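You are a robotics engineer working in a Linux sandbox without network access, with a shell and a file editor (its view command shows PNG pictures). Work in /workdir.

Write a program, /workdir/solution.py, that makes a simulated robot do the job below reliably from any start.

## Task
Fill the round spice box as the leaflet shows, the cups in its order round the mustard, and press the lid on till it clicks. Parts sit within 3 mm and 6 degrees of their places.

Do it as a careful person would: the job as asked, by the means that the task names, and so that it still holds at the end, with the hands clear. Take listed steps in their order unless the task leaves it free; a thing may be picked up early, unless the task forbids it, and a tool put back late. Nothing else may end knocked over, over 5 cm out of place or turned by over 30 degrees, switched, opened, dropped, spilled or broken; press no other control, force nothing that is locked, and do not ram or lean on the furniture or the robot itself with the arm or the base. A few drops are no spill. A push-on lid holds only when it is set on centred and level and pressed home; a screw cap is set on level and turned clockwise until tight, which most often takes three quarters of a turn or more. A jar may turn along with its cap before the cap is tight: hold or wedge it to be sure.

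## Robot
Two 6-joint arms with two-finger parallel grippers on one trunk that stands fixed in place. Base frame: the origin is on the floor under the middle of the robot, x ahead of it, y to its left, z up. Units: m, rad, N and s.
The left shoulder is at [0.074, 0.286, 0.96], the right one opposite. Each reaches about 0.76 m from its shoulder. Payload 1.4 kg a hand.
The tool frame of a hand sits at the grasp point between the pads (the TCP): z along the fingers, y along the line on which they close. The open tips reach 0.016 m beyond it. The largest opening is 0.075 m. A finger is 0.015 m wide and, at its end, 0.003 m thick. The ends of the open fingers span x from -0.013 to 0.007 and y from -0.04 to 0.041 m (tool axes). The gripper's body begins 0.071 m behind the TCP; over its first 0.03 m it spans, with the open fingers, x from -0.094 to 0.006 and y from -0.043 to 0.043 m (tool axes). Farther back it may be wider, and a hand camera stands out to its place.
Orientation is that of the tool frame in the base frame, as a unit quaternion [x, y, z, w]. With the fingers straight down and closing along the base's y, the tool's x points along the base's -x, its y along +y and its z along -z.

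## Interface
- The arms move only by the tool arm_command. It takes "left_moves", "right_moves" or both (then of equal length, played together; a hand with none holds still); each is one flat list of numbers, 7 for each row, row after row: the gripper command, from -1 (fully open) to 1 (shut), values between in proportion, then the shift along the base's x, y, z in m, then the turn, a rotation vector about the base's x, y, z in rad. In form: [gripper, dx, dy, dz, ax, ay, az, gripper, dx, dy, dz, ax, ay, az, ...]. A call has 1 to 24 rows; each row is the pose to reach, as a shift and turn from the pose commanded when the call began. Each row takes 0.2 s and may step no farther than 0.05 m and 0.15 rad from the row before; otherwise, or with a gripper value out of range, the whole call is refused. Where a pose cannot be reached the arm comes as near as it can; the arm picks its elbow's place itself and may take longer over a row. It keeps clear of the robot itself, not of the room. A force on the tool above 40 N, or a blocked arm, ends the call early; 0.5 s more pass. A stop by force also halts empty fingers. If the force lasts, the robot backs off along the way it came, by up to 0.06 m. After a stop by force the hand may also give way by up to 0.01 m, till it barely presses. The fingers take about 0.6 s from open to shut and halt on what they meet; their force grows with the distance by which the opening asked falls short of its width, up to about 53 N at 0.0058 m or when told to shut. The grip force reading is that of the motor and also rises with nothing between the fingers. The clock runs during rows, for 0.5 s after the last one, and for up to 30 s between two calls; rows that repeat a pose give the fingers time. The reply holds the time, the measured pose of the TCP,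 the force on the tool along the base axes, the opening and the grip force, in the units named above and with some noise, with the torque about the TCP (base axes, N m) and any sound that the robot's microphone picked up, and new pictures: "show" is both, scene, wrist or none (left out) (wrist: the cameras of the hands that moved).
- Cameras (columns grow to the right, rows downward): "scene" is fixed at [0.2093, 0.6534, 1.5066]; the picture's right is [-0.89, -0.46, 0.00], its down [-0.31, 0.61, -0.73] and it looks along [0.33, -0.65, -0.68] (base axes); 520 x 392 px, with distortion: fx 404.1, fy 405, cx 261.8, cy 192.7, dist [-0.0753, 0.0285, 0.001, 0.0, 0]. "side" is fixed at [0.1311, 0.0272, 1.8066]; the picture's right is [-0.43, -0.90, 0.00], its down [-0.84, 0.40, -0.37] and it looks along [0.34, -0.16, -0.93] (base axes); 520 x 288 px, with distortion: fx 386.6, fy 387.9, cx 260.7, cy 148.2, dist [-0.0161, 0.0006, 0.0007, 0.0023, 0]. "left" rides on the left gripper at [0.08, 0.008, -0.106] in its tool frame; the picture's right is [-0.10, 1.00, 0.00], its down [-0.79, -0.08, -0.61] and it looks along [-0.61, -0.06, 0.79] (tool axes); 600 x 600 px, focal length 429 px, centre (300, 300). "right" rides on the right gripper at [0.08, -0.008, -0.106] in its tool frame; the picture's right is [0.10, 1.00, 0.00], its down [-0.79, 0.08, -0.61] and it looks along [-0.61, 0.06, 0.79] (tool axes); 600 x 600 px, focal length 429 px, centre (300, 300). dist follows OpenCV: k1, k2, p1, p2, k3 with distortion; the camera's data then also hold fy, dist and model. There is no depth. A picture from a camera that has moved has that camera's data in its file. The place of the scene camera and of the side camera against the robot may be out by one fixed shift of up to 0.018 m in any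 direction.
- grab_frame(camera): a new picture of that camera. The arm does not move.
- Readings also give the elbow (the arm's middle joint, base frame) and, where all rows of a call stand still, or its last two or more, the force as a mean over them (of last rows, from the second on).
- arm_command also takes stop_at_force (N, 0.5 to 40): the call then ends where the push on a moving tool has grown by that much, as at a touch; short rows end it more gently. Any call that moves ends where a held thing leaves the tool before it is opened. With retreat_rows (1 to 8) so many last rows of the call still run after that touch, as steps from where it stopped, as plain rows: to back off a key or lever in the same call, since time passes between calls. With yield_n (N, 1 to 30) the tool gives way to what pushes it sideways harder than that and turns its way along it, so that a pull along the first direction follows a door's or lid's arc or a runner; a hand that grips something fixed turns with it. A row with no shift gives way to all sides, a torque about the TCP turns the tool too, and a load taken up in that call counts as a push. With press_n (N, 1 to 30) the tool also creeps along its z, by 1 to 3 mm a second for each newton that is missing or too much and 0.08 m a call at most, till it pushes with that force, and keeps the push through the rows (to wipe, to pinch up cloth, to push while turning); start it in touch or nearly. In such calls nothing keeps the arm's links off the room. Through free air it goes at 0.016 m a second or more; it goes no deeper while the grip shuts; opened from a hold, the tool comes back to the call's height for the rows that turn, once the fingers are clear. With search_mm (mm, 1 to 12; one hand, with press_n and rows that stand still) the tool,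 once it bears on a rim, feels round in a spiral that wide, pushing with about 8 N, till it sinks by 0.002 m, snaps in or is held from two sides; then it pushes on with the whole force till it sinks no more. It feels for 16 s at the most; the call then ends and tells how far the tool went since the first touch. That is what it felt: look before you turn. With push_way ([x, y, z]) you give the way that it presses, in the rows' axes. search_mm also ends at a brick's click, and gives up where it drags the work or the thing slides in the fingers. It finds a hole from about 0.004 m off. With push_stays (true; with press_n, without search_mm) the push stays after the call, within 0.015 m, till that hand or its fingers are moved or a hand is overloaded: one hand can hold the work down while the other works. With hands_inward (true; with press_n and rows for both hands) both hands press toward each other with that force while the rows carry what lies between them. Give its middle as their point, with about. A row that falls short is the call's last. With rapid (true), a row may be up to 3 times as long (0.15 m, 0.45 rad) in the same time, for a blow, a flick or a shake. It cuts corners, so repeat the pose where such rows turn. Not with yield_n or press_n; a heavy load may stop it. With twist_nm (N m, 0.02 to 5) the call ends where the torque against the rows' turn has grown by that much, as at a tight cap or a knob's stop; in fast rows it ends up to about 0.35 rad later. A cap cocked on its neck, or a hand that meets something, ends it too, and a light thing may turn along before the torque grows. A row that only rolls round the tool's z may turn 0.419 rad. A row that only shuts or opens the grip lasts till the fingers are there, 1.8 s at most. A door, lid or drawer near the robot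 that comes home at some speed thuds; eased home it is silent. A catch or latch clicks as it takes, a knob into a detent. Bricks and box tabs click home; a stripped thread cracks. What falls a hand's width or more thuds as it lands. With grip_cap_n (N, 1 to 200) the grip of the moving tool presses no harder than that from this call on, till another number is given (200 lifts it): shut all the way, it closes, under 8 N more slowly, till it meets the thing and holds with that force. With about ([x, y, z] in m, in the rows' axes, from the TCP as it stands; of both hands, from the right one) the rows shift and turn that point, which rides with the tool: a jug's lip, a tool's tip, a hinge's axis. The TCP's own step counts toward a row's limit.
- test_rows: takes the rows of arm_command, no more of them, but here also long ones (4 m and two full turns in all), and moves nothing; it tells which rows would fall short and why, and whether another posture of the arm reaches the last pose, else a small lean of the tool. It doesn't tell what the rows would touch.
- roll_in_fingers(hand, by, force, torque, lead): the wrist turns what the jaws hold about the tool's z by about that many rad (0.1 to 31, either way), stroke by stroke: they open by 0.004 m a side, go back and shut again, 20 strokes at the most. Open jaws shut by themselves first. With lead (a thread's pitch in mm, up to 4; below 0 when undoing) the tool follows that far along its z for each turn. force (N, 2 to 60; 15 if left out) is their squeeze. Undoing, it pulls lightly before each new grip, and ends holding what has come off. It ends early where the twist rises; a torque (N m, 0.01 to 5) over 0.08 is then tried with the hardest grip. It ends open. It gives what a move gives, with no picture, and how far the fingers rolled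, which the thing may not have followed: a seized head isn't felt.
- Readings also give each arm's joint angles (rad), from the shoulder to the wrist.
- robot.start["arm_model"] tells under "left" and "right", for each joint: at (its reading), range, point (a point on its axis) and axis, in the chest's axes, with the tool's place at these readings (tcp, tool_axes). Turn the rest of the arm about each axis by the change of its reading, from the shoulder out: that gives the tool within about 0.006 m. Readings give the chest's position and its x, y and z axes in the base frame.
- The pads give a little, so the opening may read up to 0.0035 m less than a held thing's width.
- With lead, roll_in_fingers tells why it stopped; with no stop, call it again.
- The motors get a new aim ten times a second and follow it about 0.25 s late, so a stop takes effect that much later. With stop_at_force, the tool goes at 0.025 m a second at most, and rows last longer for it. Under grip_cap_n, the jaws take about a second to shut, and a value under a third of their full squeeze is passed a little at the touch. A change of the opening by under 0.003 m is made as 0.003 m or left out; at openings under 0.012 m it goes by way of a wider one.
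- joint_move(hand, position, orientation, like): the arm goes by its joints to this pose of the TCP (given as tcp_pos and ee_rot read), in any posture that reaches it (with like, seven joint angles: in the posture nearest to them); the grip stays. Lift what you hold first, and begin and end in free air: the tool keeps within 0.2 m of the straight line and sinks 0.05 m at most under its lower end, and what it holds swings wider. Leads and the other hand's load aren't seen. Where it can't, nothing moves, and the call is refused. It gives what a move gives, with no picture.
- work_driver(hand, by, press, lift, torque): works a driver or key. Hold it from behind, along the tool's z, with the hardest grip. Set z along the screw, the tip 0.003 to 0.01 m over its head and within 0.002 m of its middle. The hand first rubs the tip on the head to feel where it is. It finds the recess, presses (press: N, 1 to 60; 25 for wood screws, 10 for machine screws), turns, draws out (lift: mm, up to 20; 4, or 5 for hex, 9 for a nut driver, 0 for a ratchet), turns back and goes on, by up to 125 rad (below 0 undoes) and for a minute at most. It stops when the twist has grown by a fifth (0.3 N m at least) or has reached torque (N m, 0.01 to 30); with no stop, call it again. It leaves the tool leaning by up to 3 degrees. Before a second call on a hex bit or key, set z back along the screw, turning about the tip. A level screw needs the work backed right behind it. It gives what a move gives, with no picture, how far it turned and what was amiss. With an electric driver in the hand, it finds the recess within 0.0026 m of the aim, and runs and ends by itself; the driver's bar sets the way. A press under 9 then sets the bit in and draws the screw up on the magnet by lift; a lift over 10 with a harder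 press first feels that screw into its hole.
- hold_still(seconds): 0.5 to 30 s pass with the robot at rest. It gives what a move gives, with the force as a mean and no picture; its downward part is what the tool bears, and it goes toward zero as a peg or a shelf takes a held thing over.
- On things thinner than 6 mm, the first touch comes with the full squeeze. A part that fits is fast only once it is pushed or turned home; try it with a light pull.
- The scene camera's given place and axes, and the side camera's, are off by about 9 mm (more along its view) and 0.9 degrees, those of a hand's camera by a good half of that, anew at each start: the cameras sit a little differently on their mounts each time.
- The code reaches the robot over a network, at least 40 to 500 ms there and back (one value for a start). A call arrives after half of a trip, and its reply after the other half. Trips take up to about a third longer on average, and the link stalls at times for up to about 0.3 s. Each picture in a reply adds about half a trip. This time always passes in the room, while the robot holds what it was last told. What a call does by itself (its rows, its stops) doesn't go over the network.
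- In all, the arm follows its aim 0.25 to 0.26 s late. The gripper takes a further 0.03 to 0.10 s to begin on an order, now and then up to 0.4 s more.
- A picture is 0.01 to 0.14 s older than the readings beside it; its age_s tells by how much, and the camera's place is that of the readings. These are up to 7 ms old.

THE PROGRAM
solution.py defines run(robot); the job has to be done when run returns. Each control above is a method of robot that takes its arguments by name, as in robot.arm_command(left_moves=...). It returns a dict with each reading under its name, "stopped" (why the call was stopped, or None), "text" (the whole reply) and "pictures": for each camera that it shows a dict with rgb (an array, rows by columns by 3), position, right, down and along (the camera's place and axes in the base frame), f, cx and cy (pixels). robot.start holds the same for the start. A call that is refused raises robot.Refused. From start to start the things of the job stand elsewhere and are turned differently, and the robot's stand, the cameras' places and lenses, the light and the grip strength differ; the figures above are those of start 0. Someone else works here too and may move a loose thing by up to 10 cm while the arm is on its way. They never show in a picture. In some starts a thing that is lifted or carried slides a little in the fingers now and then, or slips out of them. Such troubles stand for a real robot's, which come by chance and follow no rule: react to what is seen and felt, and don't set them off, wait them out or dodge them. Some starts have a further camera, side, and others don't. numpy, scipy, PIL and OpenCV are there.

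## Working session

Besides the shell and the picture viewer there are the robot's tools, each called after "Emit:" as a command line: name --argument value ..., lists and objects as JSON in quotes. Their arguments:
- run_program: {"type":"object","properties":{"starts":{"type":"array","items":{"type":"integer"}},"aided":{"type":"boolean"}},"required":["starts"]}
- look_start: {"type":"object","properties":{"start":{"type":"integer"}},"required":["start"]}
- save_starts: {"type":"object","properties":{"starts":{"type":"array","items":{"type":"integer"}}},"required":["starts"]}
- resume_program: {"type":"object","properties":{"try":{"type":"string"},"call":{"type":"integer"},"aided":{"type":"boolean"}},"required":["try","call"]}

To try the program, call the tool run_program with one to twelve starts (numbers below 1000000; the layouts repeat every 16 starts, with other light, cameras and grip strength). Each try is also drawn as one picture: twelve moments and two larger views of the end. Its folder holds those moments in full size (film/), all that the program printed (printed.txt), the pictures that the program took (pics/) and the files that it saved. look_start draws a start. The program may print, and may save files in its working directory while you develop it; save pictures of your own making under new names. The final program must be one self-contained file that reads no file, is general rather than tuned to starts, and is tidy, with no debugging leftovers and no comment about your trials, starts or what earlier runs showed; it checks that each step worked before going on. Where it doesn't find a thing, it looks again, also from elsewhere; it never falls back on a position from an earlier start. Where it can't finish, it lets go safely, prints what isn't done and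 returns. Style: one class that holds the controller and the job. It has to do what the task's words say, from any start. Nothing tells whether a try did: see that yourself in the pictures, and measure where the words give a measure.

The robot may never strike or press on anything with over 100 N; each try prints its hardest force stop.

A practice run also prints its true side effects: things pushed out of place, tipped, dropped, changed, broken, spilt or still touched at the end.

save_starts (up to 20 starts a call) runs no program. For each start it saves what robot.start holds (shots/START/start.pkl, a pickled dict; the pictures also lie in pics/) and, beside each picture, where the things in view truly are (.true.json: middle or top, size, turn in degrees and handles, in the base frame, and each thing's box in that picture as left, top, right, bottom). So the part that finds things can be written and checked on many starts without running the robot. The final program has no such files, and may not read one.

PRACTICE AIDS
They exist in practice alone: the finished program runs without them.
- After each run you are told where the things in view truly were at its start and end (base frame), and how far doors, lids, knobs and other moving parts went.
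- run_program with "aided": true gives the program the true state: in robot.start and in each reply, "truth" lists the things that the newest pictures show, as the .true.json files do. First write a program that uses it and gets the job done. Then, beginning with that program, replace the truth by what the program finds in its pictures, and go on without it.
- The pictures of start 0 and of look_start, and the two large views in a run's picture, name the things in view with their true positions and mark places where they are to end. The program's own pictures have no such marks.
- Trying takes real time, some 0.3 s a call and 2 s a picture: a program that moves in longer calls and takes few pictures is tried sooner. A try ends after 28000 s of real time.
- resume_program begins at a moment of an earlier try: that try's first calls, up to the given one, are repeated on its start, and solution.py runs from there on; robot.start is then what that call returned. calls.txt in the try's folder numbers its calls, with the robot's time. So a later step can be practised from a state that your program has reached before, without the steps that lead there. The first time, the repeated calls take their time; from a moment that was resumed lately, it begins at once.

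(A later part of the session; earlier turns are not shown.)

```bash
cd /workdir && cat src/b2_shapes.py src/b3_cal.py src/b4_plan.py
```

```text
def finger_corners(opening, side, corners=FINGER_OUTLINE):
    return (corners + Y * opening / 2) * (1, side, 1)


def fingers_shape(opening):
    return lambda eye: np.vstack([lines(finger_corners(opening, side)) for side in (1, -1)])


def cup_shape(eye):
    """A cup's rim: bright on the near side, while the far side may mirror something dark."""
    rim = np.vstack([circle(CUP_RADIUS, 0, 1), circle(CUP_INSIDE, 0, -1)])
    rim[rim[:, :3] @ eye < 0, 6] = 0
    return rim


def whole_cup_shape(eye):
    sides = bearing(eye) + np.array([1, -1]) * np.arccos(min(CUP_BODY / norm(eye[:2]), 1))
    return np.vstack([cup_shape(eye), facing(circle(CUP_BODY, -0.0335), eye, 0.35),
                      *(lines([side - 0.005 * Z, side - 0.033 * Z]) for side in CUP_BODY * toward(sides))])


def box_wall(eye):
    return np.vstack([facing(circle(0.0835, -0.0135), eye, -0.05), facing(circle(0.0785, -0.0135), eye),
                      facing(circle(0.0785, -0.0455), eye)])


def at_rim(points, eye):
    """Where the lines of sight to these points cross the plane of the rim."""
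    return points - (eye - points) * points[:, 2:] / (eye[2] - points[:, 2:])


def box_shape(eye, cups=()):
    """The open box, with as much of the cups at these poses as shows over its rim."""
    inside = np.vstack([moved(cup_shape(eye), pose) for pose in cups] + [np.zeros((0, 7))])
    return np.vstack([box_wall(eye), circle(BOX_INSIDE, 0, -1), circle(BOX_RADIUS, -0.0002),
                      inside[norm(at_rim(inside[:, :3], eye), axis=1) < BOX_INSIDE - 0.001]])


def plate_shape(eye):
    slot = lines([(SLOT_RADIUS + 0.0115 * x, 0.0385 * y, -0.0022) for x, y in SQUARE], 0.003)
    ribs = np.vstack([moved(slot, turn(Z * angle * DEG)) for angle in SLOTS.values()])
    return np.vstack([circle(PLATE_RADIUS), circle(0.0718), circle(0.008, 0.013),
                      rounded(ribs, eye, 0.0012), rounded(ribs, eye, -0.0012)])


def lid_shape(eye):
    return np.vstack([circle(LID_RADIUS, 0.0315), facing(circle(0.081, 0.0345), eye, -0.3),
                      facing(circle(LID_RADIUS), eye), circle(0.013, 0.055), facing(circle(0.013, 0.0455), eye),
                      facing(circle(0.0105, 0.058), eye)])


def stick_shape(eye):
    end = apply(turn(Y * np.pi / 2), circle(0.0069, 0.033)[:, :3])
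    return contour(np.r_[end, end * (-1, 1, 1)], eye)


def spoon_shape(eye):
    corners = np.array(list(product((-0.0324, 0.0155), (-0.0029, 0.0029), (-0.0026, 0.0026))))
    rounding = 0.0015 * toward(np.arange(12) * 30 * DEG)[:, :2] @ np.linalg.svd(eye[None])[2][1:]
    handle = contour((corners[:, None] + rounding).reshape(-1, 3), eye)
    bowl = np.vstack([circle(0.0091, 0.0047), circle(0.0075, 0.0047)[::2]])
    return np.vstack([handle[handle[:, 0] < 0.013], moved(bowl, shift(0.025 * X))])


def posts(outline, radius):
    return np.c_[outline[:, :3], np.full(len(outline), radius)]


def kind_of(shape, **figures):
    """What the job has to know about a kind of part, in the part's own axes.

    Finding it: shape; colour and period (the turn after which it looks the same) unless it is round;
    support (the least that a true fit has). Its bulk: posts (x, y, top, radius) down to bottom.
    Holding it: hold (the height of the fingers' ends), width, force and openings (the last one to let go);
    headings and offsets of the hand on it, leans while taking it, spins that leave it the same.
    Setting it down: heights over its place at which it is lined up.
    """
    usual = dict(whole=shape, doubt=LOOSE, colour=None, period=1, support=0.55, headings=(0,), offsets=(0,), tilts=range(5, 36, 5),
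                 leans=(0,), spins=(0,))
    return SimpleNamespace(shape=shape, **{**usual, **figures})


BOX = kind_of(box_shape, posts=posts(circle(0.079), 0.003), bottom=-BOX_HEIGHT)
CUP = kind_of(cup_shape, whole=whole_cup_shape, support=0.5, posts=np.array([(0, 0, 0, CUP_RADIUS)]), bottom=-CUP_HEIGHT,
              hold=-0.0135, width=0.048, force=20, openings=(0.07, 0.06, 0.0515), offsets=(-0.0025, 0, 0.0025),
              spins=np.arange(0, 360, 7.5), heights=(0.051, 0.026, 0.008))
PLATE = kind_of(plate_shape, colour=BRASS, period=120, support=0.58, bottom=-0.0085,
                posts=np.r_[posts(circle(0.0755), 0.004), [(0, 0, PLATE_FLOOR, 0.075), (0, 0, 0.013, 0.01)]],
                hold=0.0005, width=0.02, force=35, openings=(0.034,), headings=range(0, 360, 10),
                heights=(0.018, 0.009, 0.0))
SPOON = kind_of(spoon_shape, colour=BRASS, period=360, support=0.75, bottom=-0.004,
                posts=np.r_[posts(lines([(-0.032, 0, 0.004), (0.02, 0, 0.004)]), 0.0045), [(0.025, 0, 0.0045, 0.009)]],
                hold=-0.002, width=0.009, force=12, openings=(0.021, 0.0135), headings=(0, 180),
                offsets=(-0.006,), tilts=range(-25, 36, 5), leans=range(-30, 31, 5), heights=(0.02, 0.008))
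STICK = kind_of(stick_shape, doubt=LYING, colour=CINNAMON, period=180, support=0.72, bottom=-0.0065,
                posts=posts(lines([(-0.03, 0, 0.007), (0.03, 0, 0.007)]), 0.007),
                hold=-0.0025, width=0.013, force=12, openings=(0.03, 0.024, 0.0175), spins=(0, 180),
                tilts=range(-25, 36, 5), leans=range(-30, 31, 5), heights=(0.02, 0.008))
LID = kind_of(lid_shape, posts=np.array([(0, 0, 0.037, LID_RADIUS), (0, 0, 0.058, 0.013)]), bottom=0.0,
              hold=0.0425, width=0.026, force=45, openings=(0.05, 0.04), spins=range(0, 360, 10),
              heights=(0.036, 0.019, 0.012))
KINDS = {"box": BOX, **dict.fromkeys(CUPS, CUP), "plate": PLATE, "spoon": SPOON,
         **dict.fromkeys(STICKS, STICK), "lid": LID}

# Each part's place: spoon and sticks in the plate's axes, all else in those of the box.
SLOTS = {"spoon": 0, STICKS[0]: 120, STICKS[1]: 240}
PLACES = {"mustard": shift(-0.008 * Z),
          **{name: shift(RING_RADIUS * toward(-60 * DEG * (k + 1)) - 0.008 * Z) for k, name in enumerate(RING)},
          "plate": shift(0.0025 * Z),
          **{name: turn(Z * angle * DEG) @ shift((SLOT_RADIUS, 0, PLATE_FLOOR - KINDS[name].bottom))
             @ turn(Z * 90 * DEG) for name, angle in SLOTS.items()},
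          "lid": shift(-0.0135 * Z)}


def carrier(name):
    return "plate" if name in SLOTS else "box"


def facing_like(kind, pose, angle):
    """Of the poses in which a part looks the same as in this one, that whose x is nearest to a bearing."""
    wanted = angle - bearing(pose[:3, 0])
    return pose @ turn(Z * (wanted - wrapped(wanted, kind.period * DEG)))


def view_middle(view, height):
    """The point at this height that the free part of the picture shows in its middle."""
    eye, ray = origin(view.pose), view.pose[:3, :3] @ SIGHT
    return eye + ray * (height - eye[2]) / ray[2]


def spot_shape(view, kind, height):
    """Guesses at the poses of things of this kind at this height."""
    middle = view_middle(view, height)
    spots = middle + grid(0.26, 0.0014 if kind.colour else 0.002)
    spots = spots[np.all(abs(project(view, spots) - view.centre) < view.centre, 1)]
    if kind.colour:
        pixels = project(view, spots)
        colours = -np.diff(np.log(lookup(cv2.blur(view.rgb, (5, 5)), pixels) + 5) - view.steel)
        spots = spots[np.argsort(norm(colours - kind.colour, axis=1) - lookup(view.clear, pixels))[:1200]]
    turns = [turn(Z * angle * DEG) for angle in range(0, kind.period, 4)]
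    scores = np.array([match(view, kind.shape, placed(turned, middle), spots - middle) for turned in turns])
    guesses = []
    for _ in range(6):
        turned, spot = np.unravel_index(scores.argmax(), scores.shape)
        guesses.append(placed(turns[turned], spots[spot]))
        scores[:, norm(spots - spots[spot], axis=1) < 0.012] = 0
    return guesses


def spot_cups(view, height):
    """Guesses at the poses of cups: bright rings near this height, the plainest first."""
    eye = origin(view.pose)
    line = np.arange(-300, 301) * 0.001
    plane = view_middle(view, height) + np.stack(np.meshgrid(line, line, 0), -1)[:, :, 0]
    pixels = project(view, plane)
    bright = np.log(sample(view.tone, pixels)[..., 0] + 20)
    ridge = np.tanh((bright - cv2.GaussianBlur(bright, (0, 0), 3)) / 0.05) * lookup(view.clear, pixels)
    scales = np.exp(np.linspace(-0.24, 0.24, 13))
    distance = np.hypot(*np.mgrid[-32:33, -32:33])
    rings = [np.exp(-(distance - 500 * (CUP_RADIUS + CUP_INSIDE) * scale) ** 2) for scale in scales]
    scores = np.array([cv2.filter2D(ridge, -1, ring / ring.sum()) for ring in rings])
    best = scores.max(0)
    spots = np.argwhere((best > 0.5) & (best == cv2.dilate(best, np.ones((41, 41)))))
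    return [shift(eye + (plane[row, column] - eye) / scales[scores[:, row, column].argmax()])
            for row, column in sorted(spots, key=lambda spot: -best[tuple(spot)])]


def colour_at(view, points):
    """The logarithm of the typical colour at these points."""
    pixels = project(view, points)
    pixels = pixels[lookup(view.clear, pixels) >= lookup(view.clear, pixels).max()]
    return np.log(np.median(lookup(view.rgb, pixels), 0) + 5)


def has_colour(view, kind, pose):
    """Whether the thing at this pose has, on top of its middle, the colour of this kind."""
    colour = -np.diff(colour_at(view, apply(pose, grid(0.002, 0.001, kind.posts[:, 2].max()))) - view.steel)
    return kind.colour in (None, min((BRASS, CINNAMON), key=lambda known: norm(colour - known)))


def rim_colour(view, pose):
    return colour_at(view, apply(pose, circle(0.022)[:, :3]))


def spice_in(view, pose):
    """The name of the spice in the cup at this pose."""
    spice = grid(0.016, 0.002, (-CUP_HEIGHT / 2,))
    spice = spice[np.argsort(norm(at_rim(spice, apply(inv(pose), origin(view.pose))), axis=1))[:50]]
    red, green, blue = colour_at(view, apply(pose, spice)) - rim_colour(view, pose)
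    return min(CUPS, key=lambda name: norm(np.subtract((red, red - green, green - blue), COLOURS[name]) * (0.2, 2, 1)))


def posts_at(kind, pose):
    return np.c_[apply(pose, kind.posts[:, :3]), kind.posts[:, 3]]


def bulk(kind, pose):
    """Points that enclose a part."""
    tops = (kind.posts[:, None, :3] + kind.posts[:, None, 3:] * toward(np.arange(24) * 15 * DEG)).reshape(-1, 3)
    return apply(pose, np.r_[tops, tops * (1, 1, 0) + kind.bottom * Z])


def overlap(kind, first, second):
    """Whether two things of a kind would stand in each other's way at these poses."""
    one, other = posts_at(kind, first), posts_at(kind, second)
    return np.any(norm(one[:, None, :2] - other[:, :2], axis=-1) < other[:, 3])


def spot(view, kind, height, expected=()):
    """The poses of all things of a kind that the view shows near this height, the plainest first."""
    guesses = [levelled(pose) for pose in expected]
    guesses += spot_cups(view, height) if kind is CUP else spot_shape(view, kind, height)
    fits = [fit(view, kind.shape, guess, kind.doubt) for guess in guesses]
    poses = []
    for found in sorted(fits, key=lambda found: -found.support):
        plain = found.support > kind.support and found.seen > 0.75 and has_colour(view, kind, found.pose)
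        resting = kind is CUP or abs(found.pose[2, 3] - height) < 0.016
        if plain and resting and not any(overlap(kind, found.pose, pose) for pose in poses):
            poses.append(found.pose)
    return poses


def solve_calibration(arm, sightings):
    """Set the arm's joint errors and camera mount so that all sightings of a cup agree, at one height.

    A sighting is a cup's name, the joint angles as read, and the cup's place in the camera's axes.
    Gives the height of the cups' rims, and the typical disagreement that is left.
    """
    cups = np.array([CUPS.index(name) for name, _, _ in sightings])
    postures, posture_of = np.unique([joints for _, joints, _ in sightings], axis=0, return_inverse=True)
    local = np.array([point for _, _, point in sightings])
    mount, arm.middle = arm.mount, postures.mean(0)
    doubt = np.r_[0.001, [2 * DEG] * 5, 0.01, 0.015, 0.015, 0.04, 0.015, 0.005, [0.7 * DEG] * 3]

    def places(figures):
        arm.offsets, arm.gains, arm.mount = figures[:6], figures[6:12], turn(figures[12:15]) @ mount
        cameras = np.array([true_tool(arm, joints) @ arm.mount for joints in postures])[posture_of.ravel()]
        rays = np.einsum("nij,nj->ni", cameras[:, :3, :3], local)
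        return cameras[:, :3, 3] + rays, unit(rays)

    def errors(figures):
        points, rays = places(figures)
        apart = points - np.c_[figures[16:].reshape(-1, 2)[cups], np.full(len(cups), figures[15])]
        return np.c_[np.cross(apart, rays), np.sum(apart * rays, 1) / 5]

    first = places(np.zeros(15))[0]
    spots = [np.median(first[cups == cup, :2], 0) if cup in cups else (0, 0) for cup in range(len(CUPS))]
    figures = np.r_[np.zeros(15), np.median(first[:, 2]), np.ravel(spots)]
    for scale in (8, 2):
        figures = least_squares(lambda trial: np.r_[errors(trial).ravel() / 0.0005, trial[:15] / doubt],
                                figures, loss="cauchy", f_scale=scale, x_scale=0.01, max_nfev=60).x
    return figures[15], np.median(norm(errors(figures), axis=1))


def solve_mount(arm, views):
    """Set the camera's place on the hand from where these views show the wide open fingers."""
    views = [make_view(view.picture, arm.mount) for view in views]
    shape = fingers_shape(WIDE_OPEN)
    shifts = grid(0.024, 0.001, np.arange(-7, 8) * 0.003) @ arm.mount[:3, :3].T
    guess = shift(shifts[sum(match(view, shape, np.eye(4), shifts) for view in views[::2]).argmax()])
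    astray = [origin(refine(view, shape, guess, guess, [0.003] * 3 + [0.0001] * 3).pose) for view in views]
    arm.mount = shift(-np.median(astray, 0)) @ arm.mount


def hand_points(opening):
    """Points on the fingers, the camera and the gripper's body, in tool axes."""
    z = np.array([0.016, 0.0138, 0.01, 0.006, 0.001, -0.006, -0.016, -0.035])[:, None, None]
    x = 0.0065 - np.linspace(0, 1, 4)[:, None] * np.where(z > 0.015, 0.002, 0.0115 + 0.766 * (0.0138 - z))
    y = opening / 2 + np.arange(2) * (0.0028 + 0.207 * (0.016 - z))
    finger = np.stack(np.broadcast_arrays(x, y, z), -1).reshape(-1, 3)
    half = np.r_[finger, [(0.1, 0.025, -0.085), (-0.094, 0.05, -0.06)]]
    return np.r_[half, half * (1, -1, 1)]


def clearance(points, obstacles):
    """How near the points come to a table of posts."""
    apart = points[:, None] - obstacles[:, :3]
    return np.maximum(np.hypot(apart[..., 0], apart[..., 1]) - obstacles[:, 3], apart[..., 2]).min()


def best_stance(arm, kind, pose, grasp, obstacles, leans, openings):
    """The best way to have the hand round a part at this pose: its merit, the part's spin, lean and opening."""
    floor = (*origin(pose) + kind.bottom * Z, 1.0)
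    obstacles = np.r_[obstacles[norm(obstacles[:, :2] - pose[:2, 3], axis=1) < obstacles[:, 3] + 0.07], [floor]]
    hands = [(opening, hand_points(opening)) for opening in openings]
    stances = []
    for spin, lean in product(kind.spins, leans):
        tool = pose @ turn(Z * spin * DEG) @ turn(X * lean * DEG) @ grasp
        strain = max(0.006 - leeway(arm, tool), 0) + 0.0002 * readings_for(arm, tool)[5] ** 2 + 0.00002 * abs(lean)
        for opening, points in hands:
            room = min(clearance(apply(tool, points), obstacles), 0.003) if strain < 0.02 else -1
            stances.append((room + 0.1 * opening - strain, turn(Z * spin * DEG), turn(X * lean * DEG), opening))
    return max(stances, key=lambda stance: stance[0])


def plan_transfer(arm, kind, source, place, obstacles):
    """How to hold a part so that the arm reaches, and the fingers have room, at its source and its place."""
    plans = []
    for heading, offset, tilt in product(kind.headings, kind.offsets, kind.tilts):
        hand = hand_down(heading * DEG, tilt * DEG) @ shift(-PAD)
        grasp = shift((offset, 0, kind.hold - apply(hand, FINGER_OUTLINE)[:, 2].min())) @ hand
        taking, spin, lean, opening = best_stance(arm, kind, source, grasp, obstacles, kind.leans, kind.openings)
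        setting, last_spin, _, _ = best_stance(arm, kind, place, grasp, obstacles, (0,), kind.openings[-1:])
        plans.append(SimpleNamespace(merit=taking + setting - 0.001 * np.tan((tilt + 37) * DEG) - 0.1 * abs(offset), opening=opening,
                                     take=spin @ lean @ grasp, held=inv(last_spin @ grasp)))
    return max(plans, key=lambda plan: plan.merit)
```

```bash
cd /workdir && cat src/c_job.py
```

```text
class SpiceBoxJob:
    """Steers both arms through the job. The left one brings plate and lid, the right one all else."""

    def __init__(self, robot):
        self.robot, self.reading = robot, robot.start
        self.left, self.right = read_arm(robot.start, "left"), read_arm(robot.start, "right")
        self.table = WORKTOP
        self.poses = {}  # where each thing was last seen
        self.packed = {}  # the parts in the box, each in the axes of what carries it
        self.tries = dict.fromkeys(PLACES, 0)

    # Moving

    def joints(self, arm):
        return joints_for(arm, read_tool(self.reading, arm.hand))[0]

    def tool(self, arm):
        return true_tool(arm, self.joints(arm))

    def opening(self, arm):
        return self.reading[arm.hand + "_opening"]

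    def lag(self, arm):
        """How far friction holds each joint behind its command."""
        return np.clip(joints_for(arm, arm.command)[0] - arm.sag - self.joints(arm), -JOINT_LAG, JOINT_LAG)

    def send(self, arm, poses, **options):
        """Command these poses, a row for each; tells whether the rows ran to their end."""
        rows = [[1 - 2 * arm.opening / WIDE_OPEN, *difference(pose, arm.command)] for pose in poses]
        self.reading = self.robot.arm_command(**{arm.hand + "_moves": np.ravel(rows).tolist()}, **options)
        arrived = not self.reading["stopped"] and "out of reach" not in self.reading["text"]
        arm.command = poses[-1] if arrived and "press_n" not in options else read_tool(self.reading, arm.hand)
        return arrived

    def move(self, arm, *goals, pace=0.035):
        """Go straight from pose to pose, leading each joint by as much as weight and friction hold it back."""
        lag, poses = self.lag(arm), []
        last = joints_for(arm, arm.command)[0] - arm.sag - lag
        for goal in goals:
            for pose in path(arm, true_tool(arm, last), pulled_in(arm, goal), pace):
                aim = readings_for(arm, pose)
                lag, last = np.clip(lag + 3 * (aim - last), -JOINT_LAG, JOINT_LAG), aim
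                poses.append(tool_at(arm, aim + lag + arm.sag))
        poses += poses[-1:]
        arrived = all(self.send(arm, poses[first:first + 24]) for first in range(0, len(poses), 24))
        if arrived:
            arm.sag = np.clip(arm.sag + np.clip(0.4 * (last - self.joints(arm)), -0.003, 0.003), -0.03, 0.03)
        return arrived

    def set_fingers(self, arm, opening, force=20):
        """Open or shut the fingers, with the joints eased so that the hand stays where it is."""
        self.send(arm, [tool_at(arm, joints_for(arm, arm.command)[0] - self.lag(arm))])
        arm.opening = opening
        self.send(arm, [arm.command] * 4, grip_cap_n=force)

    def obstacles(self, but=None):
        return np.vstack([posts_at(KINDS[name], pose) for name, pose in self.poses.items() if name != but]
                         + [(0, 0, self.table, 2)])

    def lifted(self, arm, pose):
        """The pose, raised till the hand and its load are above all that stands on the table."""
        top = max(self.obstacles(arm.load and arm.load.name)[:, 2].max(), self.table + BOX_HEIGHT)
        if arm.load:
            lowest = bulk(KINDS[arm.load.name], pose @ arm.load.held)[:, 2].min() - 0.011
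        else:
            lowest = apply(pose, hand_points(arm.opening))[:, 2].min() - 0.028
        return shift(max(top - lowest, 0) * Z) @ pose

    def rise(self, arm):
        above = self.lifted(arm, self.tool(arm))
        return above[2, 3] < self.tool(arm)[2, 3] + 0.004 or self.move(arm, above, pace=0.012)

    def travel(self, arm, goal):
        """Go up, and across to the goal or to a safe height over it."""
        return self.rise(arm) and self.move(arm, self.lifted(arm, goal), pace=0.025 if arm.load else 0.035)

    def park(self, arm):
        self.travel(arm, placed(hand_down(0, 0), arm.points[0] * (1, 1, 0) + (0.3, 0, self.table + 0.2)))

    # Looking

    def view(self, arm):
        """A new picture from this hand's camera, with its own fingers marked as hiding the scene."""
        picture = self.robot.grab_frame(camera=arm.hand)["pictures"][arm.hand]
        view = make_view(picture, self.tool(arm) @ arm.mount)
        view.joints, view.steel = self.joints(arm), arm.steel
        view.clear[round(view.centre[1] + 0.33 * view.focal):] = 0
        for side in (1, -1):
            corners = finger_corners(self.opening(arm), side, np.r_[FINGER_OUTLINE, FINGER_ROOT])
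            view = without(view, apply(self.tool(arm), corners), convex=False)
        return view

    def look_at(self, arm, point, heading, tilt, lean, distance):
        """Look at a point from these angles (in degrees), tilting further where reach is short."""
        heading = bearing(point - arm.points[0]) + heading * DEG
        for tilt in range(tilt, max(tilt, 25) + 1):
            pose = hand_down(heading, tilt * DEG, lean * DEG)
            pose = placed(pose, point - apply(pose @ arm.mount, distance * SIGHT))
            if leeway(arm, pose) > 0.005:
                break
        self.rise(arm)
        arm.opening = WIDE_OPEN
        self.travel(arm, pose)
        return self.view(arm)

    def lookouts(self, arm, name):
        """Where and how to look for a thing: at its last place from three sides, then all over the table."""
        for angles in (NEAR, (40, 0, 0, 0.3), (-40, 0, 0, 0.3)):
            if name in self.poses:
                yield origin(self.poses[name]), angles
        inward = -np.sign(arm.points[0, 1])
        for reach, swing in product((0.49, 0.6, 0.36), (0, 25, 50, -25)):
            point = arm.points[0] * (1, 1, 0) + reach * toward(inward * swing * DEG) + (self.table + 0.02) * Z
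            yield point, (0, 0, 0, 0.34)

    def place_of(self, name):
        return self.poses[carrier(name)] @ PLACES[name]

    def notice(self, view, name):
        """Note where the view shows things of this one's kind; gives the names of those seen."""
        kind = KINDS[name]
        names = [other for other in KINDS if KINDS[other] is kind]
        expected = [self.poses[other] for other in names if other in self.poses]
        if kind in (BOX, CUP):
            poses = spot(view, kind, self.table + TRAY_FLOOR - kind.bottom, expected)
        else:
            box = self.poses["box"]
            poses = spot(without(view, bulk(BOX, box)), kind, self.table + TRAY_FLOOR - kind.bottom, expected)
            if self.tries[names[0]]:
                poses += [pose for pose in spot(view, kind, self.place_of(name)[2, 3], expected)
                          if norm(origin(pose - box)) < BOX_RADIUS]
        seen = {}
        for pose in poses:
            free = [other for other in names if other not in seen and (kind is not CUP or other == spice_in(view, pose))]
            if free:
                seen[min(free, key=lambda other: norm(origin(self.poses[other] - pose))
                         if other in self.poses else 0.03)] = pose
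        for other, pose in seen.items():
            before = bearing(self.poses[other][:3, 0] if other in self.poses else -X)
            self.poses[other] = facing_like(kind, pose, before)
        return list(seen)

    def find(self, arm, name):
        """Look for a thing till it is seen from near by; gives that view."""
        for point, angles in self.lookouts(arm, name):
            view = self.look_at(arm, point, *angles)
            if name not in self.notice(view, name):
                continue
            if angles == NEAR and norm(origin(self.poses[name]) - point) < 0.03:
                return view
            view = self.look_at(arm, origin(self.poses[name]), angles[0], *NEAR[1:])
            if name in self.notice(view, name):
                return view
        raise RuntimeError(f"the {name} cannot be found")

    def calibrate(self, arm):
        """Measure an arm's errors by looking at the cups from many sides; gives the height of their rims."""
        arm.mount, rims = placed(arm.mount, CAMERAS[arm.hand]), self.table + TRAY_FLOOR + CUP_HEIGHT
        for point, angles in self.lookouts(arm, "mustard"):
            cups = spot(self.look_at(arm, point, *angles), CUP, rims)
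            if len(cups) < 4:
                continue
            middle = np.mean([origin(cup) for cup in cups], 0)
            views = [self.look_at(arm, middle, *angles) for angles in SURVEY]
            cups = [(view, cup) for view in views for cup in spot(view, CUP, middle[2])]
            if len(cups) < 2 * len(views):
                continue
            solve_mount(arm, views)
            arm.steel = np.median([rim_colour(view, cup) for view, cup in cups], 0)
            height, error = solve_calibration(
                arm, [(spice_in(view, cup), view.joints, origin(inv(view.pose) @ cup)) for view, cup in cups])
            if error < 0.0015:
                return height
        raise RuntimeError(f"the {arm.hand} arm cannot be calibrated on the cups")

    def carrier_shape(self, name):
        """The outline of what a part is set on."""
        if name == "lid":
            plate = self.packed["plate"]
            return lambda eye: np.r_[box_wall(eye), moved(plate_shape(apply(inv(plate), eye)), plate)]
        if name in SLOTS:
            return plate_shape
        return lambda eye: box_shape(eye, [self.packed[cup] for cup in CUPS if cup in self.packed])

    def track(self, view, name, shape, doubt=LEVEL):
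        """Refine the pose of a thing that is about where it was; tells whether it is there."""
        found = fit(view, shape, self.poses[name], doubt)
        there = found.support > 0.8 * KINDS[name].support and found.seen > 0.05
        if there:
            self.poses[name] = found.pose
        return there

    def settle(self, view, name):
        """Refine the pose of a part that rests near its place, where its height is known."""
        pose, place = self.poses[name], self.place_of(name)
        ray = origin(pose - view.pose)
        self.poses[name] = placed(place @ levelled(inv(place) @ pose), origin(pose) + ray * (place - pose)[2, 3] / ray[2])
        self.track(view, name, KINDS[name].shape, SLIDING)

    # Handling

    def holds(self, arm):
        """Whether the load is still in the fingers; forgets it if not."""
        if arm.load and self.opening(arm) < KINDS[arm.load.name].width - 0.005:
            arm.load = None
        return arm.load is not None

    def steer(self, arm, goal, heights, measure, tolerances):
        """Come down on a goal, lining up at each of these heights over it; measure() gives the goal anew.

        The hand always arrives from above, so that friction holds it back in the same way each time.
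        """
        stage = misses = 0
        for _ in range(6 * len(heights)):
            hop = [shift((heights[stage] + 0.007) * Z) @ goal] if misses or not stage else []
            self.move(arm, *hop, shift(heights[stage] * Z) @ goal, pace=0.006)
            seen = measure()
            if seen is None:
                return False
            goal = shift(np.clip(0.5 * origin(goal - seen), -0.0007, 0.0007)) @ seen
            error = origin(seen - self.tool(arm)) + heights[stage] * Z
            level = 0.0015 if stage == len(heights) - 1 else 0.0045
            if norm(error[:2]) < tolerances[stage] + 0.0002 * misses and abs(error[2]) < level + 0.0005 * misses:
                stage, misses = stage + 1, 0
            elif misses == 4:
                stage, misses = 0, 0
            else:
                misses += 1
            if stage == len(heights):
                return True
        return False

    def pick(self, arm, name):
        """Take a part where it was last seen; tells whether the hand has it."""
        kind = KINDS[name]
        plan = plan_transfer(arm, kind, self.poses[name], self.place_of(name), self.obstacles(name))

        def measure():
            there = self.track(self.view(arm), name, kind.whole)
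            return self.poses[name] @ plan.take if there else None

        arm.opening = plan.opening
        self.travel(arm, self.poses[name] @ plan.take)
        if not self.steer(arm, self.poses[name] @ plan.take, (0.04, 0.019, 0), measure, (0.004, 0.002, 0.0012)):
            return False
        taken = self.tool(arm)
        held = inv(taken) @ self.poses[name] @ plan.take @ plan.held
        held[1, 3] = plan.held[1, 3]
        self.set_fingers(arm, 0, kind.force)
        if abs(self.opening(arm) - kind.width) > 0.004:
            self.set_fingers(arm, plan.opening)
            return False
        self.packed.pop(name, None)
        arm.load = SimpleNamespace(name=name, held=held, source=self.poses[name], taken=taken)
        return True

    def sight(self, arm, resting=False):
        """Look at the load and its place with the right hand's camera; gives the pose that joins them."""
        if not self.holds(arm):
            return None
        name, kind = arm.load.name, KINDS[arm.load.name]
        view, tool = self.view(self.right), self.tool(arm)
        self.poses[name] = tool @ arm.load.held
        if arm is self.left:
            view = without(view, apply(tool, hand_points(self.opening(arm))))
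        plain = arm is self.left or (self.poses[name] - self.place_of(name))[2, 3] > kind.heights[0] - 0.007
        if plain and not self.track(view, name, kind.whole, HELD_END_ON if name in SLOTS else HELD):
            return None
        if not self.track(without(view, bulk(kind, self.poses[name])), carrier(name), self.carrier_shape(name),
                          SLIDING if arm is self.left else LEVEL):
            return None
        if resting:
            self.settle(view, name)
        arm.load.held = inv(tool) @ self.poses[name]
        return self.place_of(name) @ inv(arm.load.held)

    def place(self, arm):
        """Bring the load to its place; tells whether it got there."""
        name, heights = arm.load.name, KINDS[arm.load.name].heights
        if arm is self.left:
            view = self.look_at(self.right, origin(self.poses["box"]), *WATCH)
            if not self.track(view, "box", self.carrier_shape(name)):
                return False
        goal = self.place_of(name) @ inv(arm.load.held)
        self.travel(arm, goal)
        if not self.holds(arm) or not self.steer(arm, goal, heights, lambda: self.sight(arm), [0.0012] * len(heights)):
            return False
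        if arm is self.left:
            return True
        # A hand's camera judges the distance of its own load poorly; a touch on the floor tells it.
        sag = arm.sag
        self.move(arm, shift(-0.006 * Z) @ self.place_of(name) @ inv(arm.load.held), pace=0.004)
        goal, arm.sag = self.sight(arm, resting=True), sag
        return goal is not None and self.steer(arm, goal, [0], lambda: self.sight(arm), [0.0007])

    def let_go(self, arm):
        self.set_fingers(arm, KINDS[arm.load.name].openings[-1])
        arm.load = None
        self.rise(arm)

    def put_back(self, arm):
        """Set down what the hand still holds where it was taken from."""
        if self.holds(arm):
            self.poses[arm.load.name] = arm.load.source
            self.travel(arm, arm.load.taken)
            self.move(arm, arm.load.taken, pace=0.008)
            self.let_go(arm)

    def press_lid(self):
        """Press the held lid home; tells whether it clicked."""
        self.send(self.left, np.zeros((6, 6)), press_n=30, push_way=[0, 0, -1], search_mm=4)
        return "click" in self.reading["text"]

    # The job

    def draw_box_near(self):
        """Hook the box by its rim and draw it to where both arms reach all of it, about level with the nearest cup."""
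        arm = self.right
        line = max(arm.points[0, 0] + 0.35, min(self.poses[cup][0, 3] for cup in CUPS) - 0.03)
        for _ in range(4):
            middle = origin(self.poses["box"])
            if middle[0] < line + 0.012:
                return
            hook = shift(middle + (-0.04, 0, -0.014)) @ hand_down(bearing(middle - arm.points[0]), 20 * DEG) @ shift(-PAD)
            self.travel(arm, hook)
            if self.track(self.view(arm), "box", box_shape):
                self.set_fingers(arm, 0.01)
                self.move(arm, hook, *(shift((line - middle[0] - slack) * X) @ hook for slack in (0.026, 0.012)), pace=0.008)
                self.poses["box"] = shift((line - middle[0]) * X) @ self.poses["box"]
            self.find(arm, "box")
        raise RuntimeError("the box cannot be brought within reach")

    def in_place(self, name):
        """Whether a part was last seen well within the 3 mm and 6 degrees that are allowed."""
        if name not in self.packed:
            return False
        place = PLACES[name]
        error = difference(facing_like(KINDS[name], self.packed[name], bearing(place[:3, 0])), place)
        share = min(0.55 + 0.12 * self.tries[name], 0.95)
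        return norm(error[:3]) < 0.003 * share and norm(error[3:]) < 6 * DEG * share

    def inspect(self, names, view):
        """Note which of these parts the view shows in the box, and where."""
        seen, base = self.notice(view, names[0]), carrier(names[0])
        if KINDS[names[-1]] is not KINDS[names[0]]:
            seen += self.notice(view, names[-1])
        for name in seen:
            pose, place = self.poses[name], self.place_of(name)
            if name not in ("plate", "lid") and norm(origin(pose - place)) < 0.01 and pose[2, 2] > np.cos(8 * DEG):
                self.settle(view, name)
        turns = [wrapped(bearing(origin(inv(self.poses[base]) @ self.poses[cup])) - bearing(origin(PLACES[cup])))
                 for cup in RING if cup in seen and norm(origin(self.poses[cup] - self.place_of(cup))) < 0.01]
        self.poses[base] = self.poses[base] @ turn(Z * np.median(turns or 0))
        for name in names:
            self.packed.pop(name, None)
            if name in seen and norm(origin(self.poses[name] - self.poses[base])) < BOX_INSIDE:
                self.packed[name] = inv(self.poses[base]) @ self.poses[name]

    def pack(self, arm, names):
        """Bring these parts to their places in turn, and go back to any that is not there."""
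        while astray := [name for name in names if not self.in_place(name)]:
            name = astray[0]
            if self.tries[name] == 6:
                raise RuntimeError(f"the {name} will not go into its place")
            if arm is self.left:
                self.park(self.right)
            self.find(arm, name)
            self.tries[name] += 1
            if self.pick(arm, name) and self.place(arm):
                if name == "lid":
                    self.press_lid()
                self.let_go(arm)
            self.put_back(arm)
            if arm is self.left:
                self.park(arm)
                view = self.view(self.right)
                self.track(view, "box", box_wall, SLIDING)
            else:
                view = self.find(arm, carrier(name))
            self.inspect(names, view)

    def fill(self):
        self.park(self.left)
        self.table = self.calibrate(self.right) - CUP_HEIGHT - TRAY_FLOOR
        for name in CUPS + ("box",):
            if name not in self.poses:
                self.find(self.right, name)
        self.draw_box_near()
        away = bearing(origin(self.poses["box"]) - self.right.points[0])
        self.poses["box"] = facing_like(BOX, self.poses["box"], away + 188 * DEG)
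        self.pack(self.right, CUPS)
        self.park(self.right)
        self.calibrate(self.left)
        box = self.poses["box"]
        self.find(self.left, "box")
        self.left.stand, self.poses["box"] = shift(origin(box - self.poses["box"])), box
        self.find(self.left, "lid")
        self.pack(self.left, ("plate",))
        self.pack(self.right, tuple(SLOTS))
        self.pack(self.left, ("lid",))

    def run(self):
        try:
            self.fill()
        except (RuntimeError, self.robot.Refused) as trouble:
            print(f"Stopped: {trouble}. Not done:", ", ".join(name for name in PLACES if not self.in_place(name)))
        for arm in (self.left, self.right):
            self.put_back(arm)
            self.park(arm)


def run(robot):
    SpiceBoxJob(robot).run()
```

```bash
cd /workdir && cat dev/dbg.py dev/rec.py dev/res.py dev/q.sh dev/show.py dev/crop.py dev/ed.py dev/dv.py dev/sh.py dev/replay.py
```

```text
# ---- development only ----
OUT = open('dbg.txt', 'w') if 'REPLAY' not in globals() else sys.stdout
FITS = []
_fit = fit
def fit(*a, **k):
    f = _fit(*a, **k); FITS.append(f); return f
def mm(v, k=1000): return '[' + ' '.join('%.1f' % (a * k) for a in v) + ']'
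def d6(e): return mm(e[:3]) + mm(e[3:], 1 / DEG)
TN = {'box': ('round', .024), 'plate': ('inner', -.002), 'lid': ('spice box lid', -.029), 'spoon': ('little', 0), **{n: (n, .018) for n in CUPS}}
class Dbg(SpiceBoxJob):
    def say(s, *a): print(len(s.robot.log) - 1, *a, file=OUT, flush=True)
    def true(s, n):
        T = s.robot.log[-1][1].get('truth', [])
        key, dz = TN.get(n, ('cinnamon', 0))
        c = [(np.array(t['centre']) + dz * Z, t) for t in T if t['name'].startswith(key)]
        return min(c, key=lambda c: norm(c[0] - origin(s.poses[n]))) if c and n in s.poses else (None, None)
    def rel(s, n):
        (a, t), (b, _) = s.true(n), s.true(carrier(n))
        if a is None or b is None: return ''
        return 'est-true %s yaw %.1f tilt %s' % (mm(origin(s.poses[n] - s.poses[carrier(n)]) - (a - b)), wrapped(bearing(s.poses[n][:3, 0]) - t['yaw'] * DEG, np.pi / 6) / DEG * (KINDS[n].period > 1), t['tilt'])
    def send(s, arm, changes, **o):
        ok = super().send(arm, changes, **o); r = s.reading
        extra = [l for l in r['text'].split('\n') if not l.startswith(('time', 'left_', 'right_', 'chest', 'left joints', 'right joints'))]
        if not ok or extra: s.say('!!', r['stopped'], extra, 'F', r[arm.hand + '_contact_force'], 'op', s.opening(arm))
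        return ok
    def set_fingers(s, arm, opening, *a):
        super().set_fingers(arm, opening, *a); s.say('fingers', opening, s.opening(arm), s.reading[arm.hand + '_gripper_force'])
    def calibrate(s, arm):
        z = super().calibrate(arm); s.say('cal', arm.hand, '%.4f' % z, mm(arm.offsets, 1 / DEG), mm(arm.gains), mm(origin(arm.mount))); return z
    def notice(s, view, name, *a, **k):
        n = len(FITS); seen = super().notice(view, name, *a, **k)
        s.say('notice', name, len(seen), name in seen, ' '.join('%.2f' % a for a in sorted((f.support for f in FITS[n:] if f.seen > .75), reverse=True)[:7]) if name not in CUPS else ''); return seen
    def track(s, view, name, shape, *a, **k):
        before = s.poses[name]; ok = super().track(view, name, shape, *a, **k); f = FITS[-1]
        s.line = getattr(s, 'line', '') + ' %s %.2f/%.2f %s' % (name[:5], f.support, f.seen, d6(difference(f.pose, before)))
        s.robot.log[-1][1].setdefault('marks', []).append(trace(view, shape, f.pose)[1][lookup(view.clear, trace(view, shape, f.pose)[1]) > 0])
        if not ok: s.say('LOST', s.line); s.line = ''
        return ok
    def steer(s, arm, goal, heights, measure, *a, **k):
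        def m():
            s.line = ''; g = measure()
            if g is not None: s.say('  at', d6(difference(s.tool(arm), g)), s.line, s.rel(arm.load.name) if arm.load else '', 'Fz %.0f' % s.reading[arm.hand + '_contact_force'][2])
            return g
        ok = super().steer(arm, goal, heights, m, *a, **k)
        if not ok: s.say('STEER FAILED')
        return ok
    def sight(s, arm, resting=False):
        if not resting: return super().sight(arm)
        s.line = ''; h = s.tool(arm) @ arm.load.held; g = super().sight(arm, True)
        if g is not None: s.say('  TOUCH', d6(difference(s.tool(arm), g)), 'held', d6(difference(s.tool(arm) @ arm.load.held, h)), s.line, s.rel(arm.load.name), 'Fz %.0f' % s.reading[arm.hand + '_contact_force'][2])
        return g
    def travel(s, arm, goal):
        if 'pick' in [f.name for f in traceback.extract_stack()[-2:]]: s.say('  plan op', arm.opening, 'tilt %.0f lean %.0f' % (np.arcsin(-goal[2, 0]) / DEG, np.arcsin(goal[2, 1]) / DEG), 'leeway %.1f' % (1000 * leeway(arm, goal)))
        return super().travel(arm, goal)
    def pick(s, arm, name):
        s.say('PICK', name, 'try', s.tries[name], mm(origin(s.poses[name])), 't', s.reading['time']); return super().pick(arm, name)
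    def inspect(s, names, *a, **k):
        r = super().inspect(names, *a, **k); s.keep()
        for n in names:
            if n in s.packed: s.say('  packed', n, s.in_place(n), d6(difference(facing_like(KINDS[n], s.packed[n], bearing(PLACES[n][:3, 0])), PLACES[n])), s.rel(n))
        return r
    def pack(s, arm, names):
        s.say('PACK', names)
        s.keep(); return super().pack(arm, names)
    def keep(s): s.robot.log[-1][1]['state'] = pickle.dumps({k: v for k, v in vars(s).items() if k not in ('robot', 'reading', 'fill')})
def run(robot):
    R = Recorder(robot); t0 = time.time(); j = Dbg(R)
    try:
        if 'STATE' in globals():
            vars(j).update(pickle.loads(STATE)); j.fill = lambda: RESUME(j)
        j.run()
    finally:
        j.say('END real %.0f s, sim %.0f s' % (time.time() - t0, j.reading['time']), {k: v for k, v in j.tries.items() if v != 1})
        if 'REPLAY' not in globals(): R.save()


import pickle, time, traceback
class Recorder:
    def __init__(s, robot):
        for h in ('left','right'):
            if h not in robot.start['pictures']: robot.start['pictures'][h]=robot.grab_frame(camera=h)['pictures'][h]
        s._r=robot; s.start=robot.start; s.Refused=robot.Refused; s.log=[]; s.tag=''; s.T={}; s.extra=None; s._rec('start',{},robot.start)
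    def _rec(s,name,kw,r):
        d=dict(r); d['call']=(name,kw); d['extra']=s.extra
        d['pictures']={c:{**p,'rgb':cv2.imencode('.png',np.asarray(p['rgb']),[cv2.IMWRITE_PNG_COMPRESSION,1])[1].tobytes()} for c,p in r.get('pictures',{}).items()}
        tag=s.tag or '/'.join(f.name for f in traceback.extract_stack()[-9:-3] if f.name not in('run','main','<module>','f'))
        s.log.append((tag,d))
        st=[t for t in r.get('truth',[]) if t['name']=='cinnamon stick']
        for t in r.get('truth',[]): s.T[t['name']]=t
        if len(st)==2: s.T['s0'],s.T['s1']=st
    def c(s,n): return np.array([t for k,t in s.T.items() if k.startswith(n)][0]['centre'])
    def __getattr__(s,name):
        def f(**kw):
            r=getattr(s._r,name)(**kw); s._rec(name,kw,r); return r
        return f
    def save(s): pickle.dump(s.log,open('log.pkl','wb'))
"""python3 dev/res.py RUN K 'code' : build a debug solution that resumes with the K-th saved state of RUN"""
import sys,subprocess; sys.path.insert(0,'/workdir/dev')
from sh import *
L=load(sys.argv[1]); I=[i for i,(_,r) in enumerate(L) if 'state' in r]; i=int(sys.argv[2]); print(I); assert i in I
open('/workdir/tmp/resume.py','w').write('STATE=%r\ndef RESUME(self):\n%s\n'%(L[i][1]['state'],'\n'.join('    '+l for l in sys.argv[3].split('\n'))))
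subprocess.run(['/workdir/dev/build.sh','dbg','tmp/resume.py'])
#!/bin/bash
# dev/q.sh RUN FROM TO [short]: lines of dbg.txt
awk -v a=$2 -v b=$3 '$1>=a && $1<=b' /workdir/runs/*$1*/dbg.txt | if [ -n "$4" ]; then sed -E 's/( [0-9.]+\/[0-9.]+) \[[^]]*\]\[[^]]*\]/\1/g; s/\]\[[^]]*\]/]/; s/ yaw -?0.0//; s/ +/ /g; s/est-true/e/'; else cat; fi | cut -c1-210
"""python3 dev/show.py RUN COLS ZOOM idx... : pictures with fitted outlines -> tmp/a.png"""
import sys; sys.path.insert(0,'/workdir/dev')
from sh import *
L=load(sys.argv[1]); k=float(sys.argv[3]); ims=[]
for i in sys.argv[4:]:
    r=L[int(i.rstrip('n'))][1]
    for c,p in r['pictures'].items():
        im=cv2.resize((255*(p['rgb'][:440,:,::-1]/255)**.8).astype(np.uint8),None,fx=k,fy=k,interpolation=cv2.INTER_CUBIC)
        for m in ([] if i.endswith('n') else r.get('marks',[])):
            for u in m: cv2.circle(im,tuple(int(a) for a in ((u+0.5)*k-0.5)*16),12,(0,0,255),-1,cv2.LINE_AA,4)
        cv2.putText(im,i,(5,im.shape[0]-10),0,0.6,(0,255,255),1); ims.append(im)
mont(ims,'/workdir/tmp/a.png',int(sys.argv[2]))
"""python3 dev/crop.py RUN COLS ZOOM x0 y0 x1 y1 idx[n]... : cropped pictures with fitted outlines -> tmp/a.png"""
import sys; sys.path.insert(0,'/workdir/dev')
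from sh import *
L=load(sys.argv[1]); k=float(sys.argv[3]); ims=[]; x0,y0,x1,y1=map(int,sys.argv[4:8])
for i in sys.argv[8:]:
    r=L[int(i.rstrip('n'))][1]
    for c,p in r['pictures'].items():
        im=cv2.resize((255*(p['rgb'][y0:y1,x0:x1,::-1]/255)**.8).astype(np.uint8),None,fx=k,fy=k,interpolation=cv2.INTER_CUBIC)
        for m in ([] if i.endswith('n') else r.get('marks',[])):
            for u in m: cv2.circle(im,tuple(int(a) for a in ((u-(x0,y0)+0.5)*k-0.5)*16),12,(0,0,255),-1,cv2.LINE_AA,4)
        cv2.putText(im,i,(5,im.shape[0]-10),0,0.6,(0,255,255),1); ims.append(im)
mont(ims,'/workdir/tmp/a.png',int(sys.argv[2]))
import glob
def sub(a,b,n=1):
    hits=[f for f in glob.glob('/workdir/src/*.py')+['/workdir/dev/dbg.py'] if a in open(f).read()]
    assert len(hits)==1 or (hits and n==0),(a,hits)
    for f in hits:
        s=open(f).read(); assert n==0 or s.count(a)==n,(a,s.count(a)); open(f,'w').write(s.replace(a,b))
def between(a,b,new):
    hits=[f for f in glob.glob('/workdir/src/*.py') if a in open(f).read()]
    assert len(hits)==1,(a,hits)
    s=open(hits[0]).read(); i=s.index(a); j=s.index(b,i+1) if b else len(s); open(hits[0],'w').write(s[:i]+new+s[j:])
import sys; sys.path.insert(0,'/workdir/dev')
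from sh import *
for f in sorted(glob.glob('/workdir/src/*.py')): exec(compile(open(f).read(),f,'exec'))
np.set_printoptions(precision=2,suppress=True,linewidth=170)
def draw(view,items,k=1,gamma=0.7):
    im=cv2.resize((255*(view.rgb[:,:,::-1]/255)**gamma).astype(np.uint8),None,fx=k,fy=k,interpolation=cv2.INTER_CUBIC)
    for shape,pose in items:
        _,px,_,_=trace(view,shape,pose)
        for u,s in zip(px,lookup(view.clear,px)):
            if s: cv2.circle(im,tuple(int(a) for a in ((u+0.5)*k-0.5)*16),16,(0,0,255),-1,cv2.LINE_AA,4)
    return im
def onz(view,u,z):
    d=view.pose[:3,:3]@np.r_[(np.array(u)-view.centre)/view.focal,1]; c=origin(view.pose); return c+d*(z-c[2])/d[2]
def raw(r,h): return make_view(r['pictures'][h],read_camera(r['pictures'][h]))
def tr(r,n): return [t for t in r['truth'] if t['name'].startswith(n)]
def refine_all(views,poses,mk,par,free,doubt,it=6):
    """joint fit of shape parameters over several views"""
    par=np.array(par,float); poses=list(poses)
    for i in range(it):
        reach=4 if i<2 else 2; D=[]
        for v,p in zip(views,poses):
            _,px,n,c=trace(v,mk(par),p); g,w=nearest_edges(v,px,n,c,reach); D.append((px+n*g[:,None],n,w,apply(inv(p),origin(v.pose))))
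        def f(x):
            q=par.copy(); q[free]+=x[:len(free)]; out=[x[:len(free)]*100]
            for j,(v,p,(u,n,w,eye)) in enumerate(zip(views,poses,D)):
                d=x[len(free)+6*j:][:6]; P=apply(nudged(p,d),mk(q)(eye)[:,:3]); out+=[w*((project(v,P)-u)*n).sum(1),d/np.array(doubt)]
            return np.concatenate(out)
        s=least_squares(f,np.zeros(len(free)+6*len(views)),loss='cauchy',f_scale=0.7,x_scale=1e-3); par[free]+=s.x[:len(free)]
        poses=[nudged(p,s.x[len(free)+6*j:][:6]) for j,p in enumerate(poses)]
    return par,poses
def P(r,h):
    T=shift(r[h+'_tcp_pos']); T[:3,:3]=Rotation.from_quat(r[h+'_ee_rot']).as_matrix(); return T
def mask(v,T,op):
    for side in (1,-1): v=without(v,apply(T,finger_corners(op,side,np.r_[FINGER_OUTLINE,FINGER_ROOT])),False)
    v.clear[440:]=0
    return v
SURV=['9_100']+['10_%d'%s for s in (101,102,103,105,107,109,110)]
def finger_mount(rs,h,mount):
    V=[make_view(r['pictures'][h],mount) for r in rs]; fs=fingers_shape(0.075)
    sh=grid(0.02,0.001,np.arange(-0.018,0.0181,0.003))@mount[:3,:3].T
    g=shift(sh[sum(match(v,fs,np.eye(4),sh) for v in V[:3]).argmax()])
    F=np.array([origin(fit(v,fs,g,[.003]*3+[.0001]*3).pose) for v in V])
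    return shift(-np.median(F,0))@mount,F
def cview(arm,r):
    h=arm.hand; T=true_tool(arm,joints_for(arm,read_tool(r,h))[0])
    v=mask(make_view(r['pictures'][h],T@arm.mount),T,r[h+'_opening']); v.tool=T; return v
def calib(L,h,idx):
    arm=read_arm(L[0][1],h); rs=[L[i][1] for i in idx]; arm.mount=finger_mount(rs,h,placed(arm.mount,np.array([.08,.008 if h=='left' else -.008,-.106])))[0]; S=[]; TR=[]
    for r in rs:
        v=cview(arm,r)
        for g in spot_cups(v,0.78):
            f=fit(v,cup_shape,g,[.01,.01,.01,.05,.05,.001])
            if f.support>0.5 and f.seen>0.8:
                n=spice_in(v,f.pose); S.append((n,joints_for(arm,read_tool(r,h))[0],origin(inv(v.pose)@f.pose))); TR.append(np.array(tr(r,n)[0]['centre'])+0.018*Z)
    z,e=solve_calibration(arm,S)
    Pts=np.array([apply(true_tool(arm,q)@arm.mount,p) for _,q,p in S])
    f=least_squares(lambda f:(apply(shift(f[:3])@turn(Z*f[3]),Pts)-TR).ravel(),np.zeros(4),loss='soft_l1',f_scale=5e-4).x
    arm.stand=shift(f[:3])@turn(Z*f[3]); print(len(S),'res %.2f'%(e*1000),arm.offsets/DEG,arm.gains*1000)
    return arm
def arms(): return pickle.load(open('/workdir/tmp/arms.pkl','rb'))
def flines(corners,counts,contrast=0):
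    c=np.array(corners,float); out=[]
    for a,b,n in zip(c[:-1],c[1:],counts):
        out.append(np.c_[a+(b-a)*((np.arange(n)+.5)/n)[:,None],np.tile(unit(b-a),(n,1)),np.full(n,contrast)])
    return np.vstack(out)
def rzmap(V,Ps,r0,r1,z0,z1,st,k=2):
    rr,zz=np.meshgrid(np.arange(r0,r1,st),np.arange(z1,z0,-st)); acc={j:np.zeros(rr.shape+(2,)) for j in range(3)}
    for v,P_ in zip(V,Ps):
        match(v,cup_shape,P_,np.zeros((1,3))); e=bearing(apply(inv(P_),origin(v.pose))); mag=np.hypot(*[norm(s,axis=-1) for s in v.slopes]); mag=mag/(mag+.04)
        for a in np.arange(-180,180,5):
            j=0 if abs(a)<60 else 1 if abs(a)<120 else 2
            px=project(v,apply(P_,rr[...,None]*toward(e+a*DEG)+zz[...,None]*Z)); w=lookup(v.clear,px); acc[j][...,0]+=w*sample(mag,px); acc[j][...,1]+=w
    acc[3]=sum(acc.values())
    ims=[cv2.resize(cv2.applyColorMap(np.clip(a[...,0]/(a[...,1]+1)*380,0,255).astype(np.uint8),cv2.COLORMAP_TURBO),None,fx=k,fy=k) for a in acc.values()]
    for im in ims:
        for z in range(-60,60,5): cv2.putText(im,'_%d'%z,(0,int((z1-z/1000)/st*k)),0,.35,(255,255,255))
        for x in range(0,100,5): cv2.putText(im,'|%d'%x,(int((x/1000-r0)/st*k)-1,10),0,.35,(255,255,255))
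    return ims
import sys,pickle,glob,cv2,numpy as np
sys.path.insert(0,'/workdir/dev')
from mont import mont
class Pic(dict):
    def __getitem__(s,k):
        v=dict.__getitem__(s,k)
        return cv2.imdecode(np.frombuffer(v,np.uint8),1) if isinstance(v,bytes) else v
def load(n):
    a,b=(str(n)+'_*').split('_')[:2]
    L=pickle.load(open(glob.glob(f'/workdir/runs/{int(a):03d}_start{b}/log.pkl')[0],'rb'))
    for _,r in L: r['pictures']={c:Pic(p) for c,p in r.get('pictures',{}).items()}
    for (_,a),(_,b) in zip(L,L[1:]):
        for k in a:
            if k.startswith(('left_','right_')): b.setdefault(k,a[k])
    return L
if __name__=='__main__':
    L=load(sys.argv[1]); ims=[]
    for i in sys.argv[3:]:
        for c,p in L[int(i)][1]['pictures'].items():
            im=p['rgb'][:440,:,::-1].copy(); cv2.putText(im,f'{i} {L[int(i)][0]}',(5,im.shape[0]-10),0,0.6,(0,255,255),1); ims.append(im)
    mont(ims,'/workdir/tmp/a.png',int(sys.argv[2]))
"""python3 dev/replay.py RUN : run the current sources against the recorded replies"""
import sys; sys.path.insert(0,'/workdir/dev')
from sh import *
REPLAY=True
for f in sorted(glob.glob('/workdir/src/*.py'))+['/workdir/dev/rec.py','/workdir/dev/dbg.py']: exec(compile(open(f).read(),f,'exec'))
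class Fake:
    class Refused(Exception): pass
    def __init__(s,L): s.L=L; s.i=0; s.start=L[0][1]
    def __getattr__(s,name):
        def f(**kw):
            s.i+=1
            if s.i>=len(s.L) or s.L[s.i][1]['call'][0]!=name: print('replay ends at',s.i); sys.stdout.flush(); import os; os._exit(0)
            return s.L[s.i][1]
        return f
if __name__=='__main__': run(Fake(load(sys.argv[1])))
```

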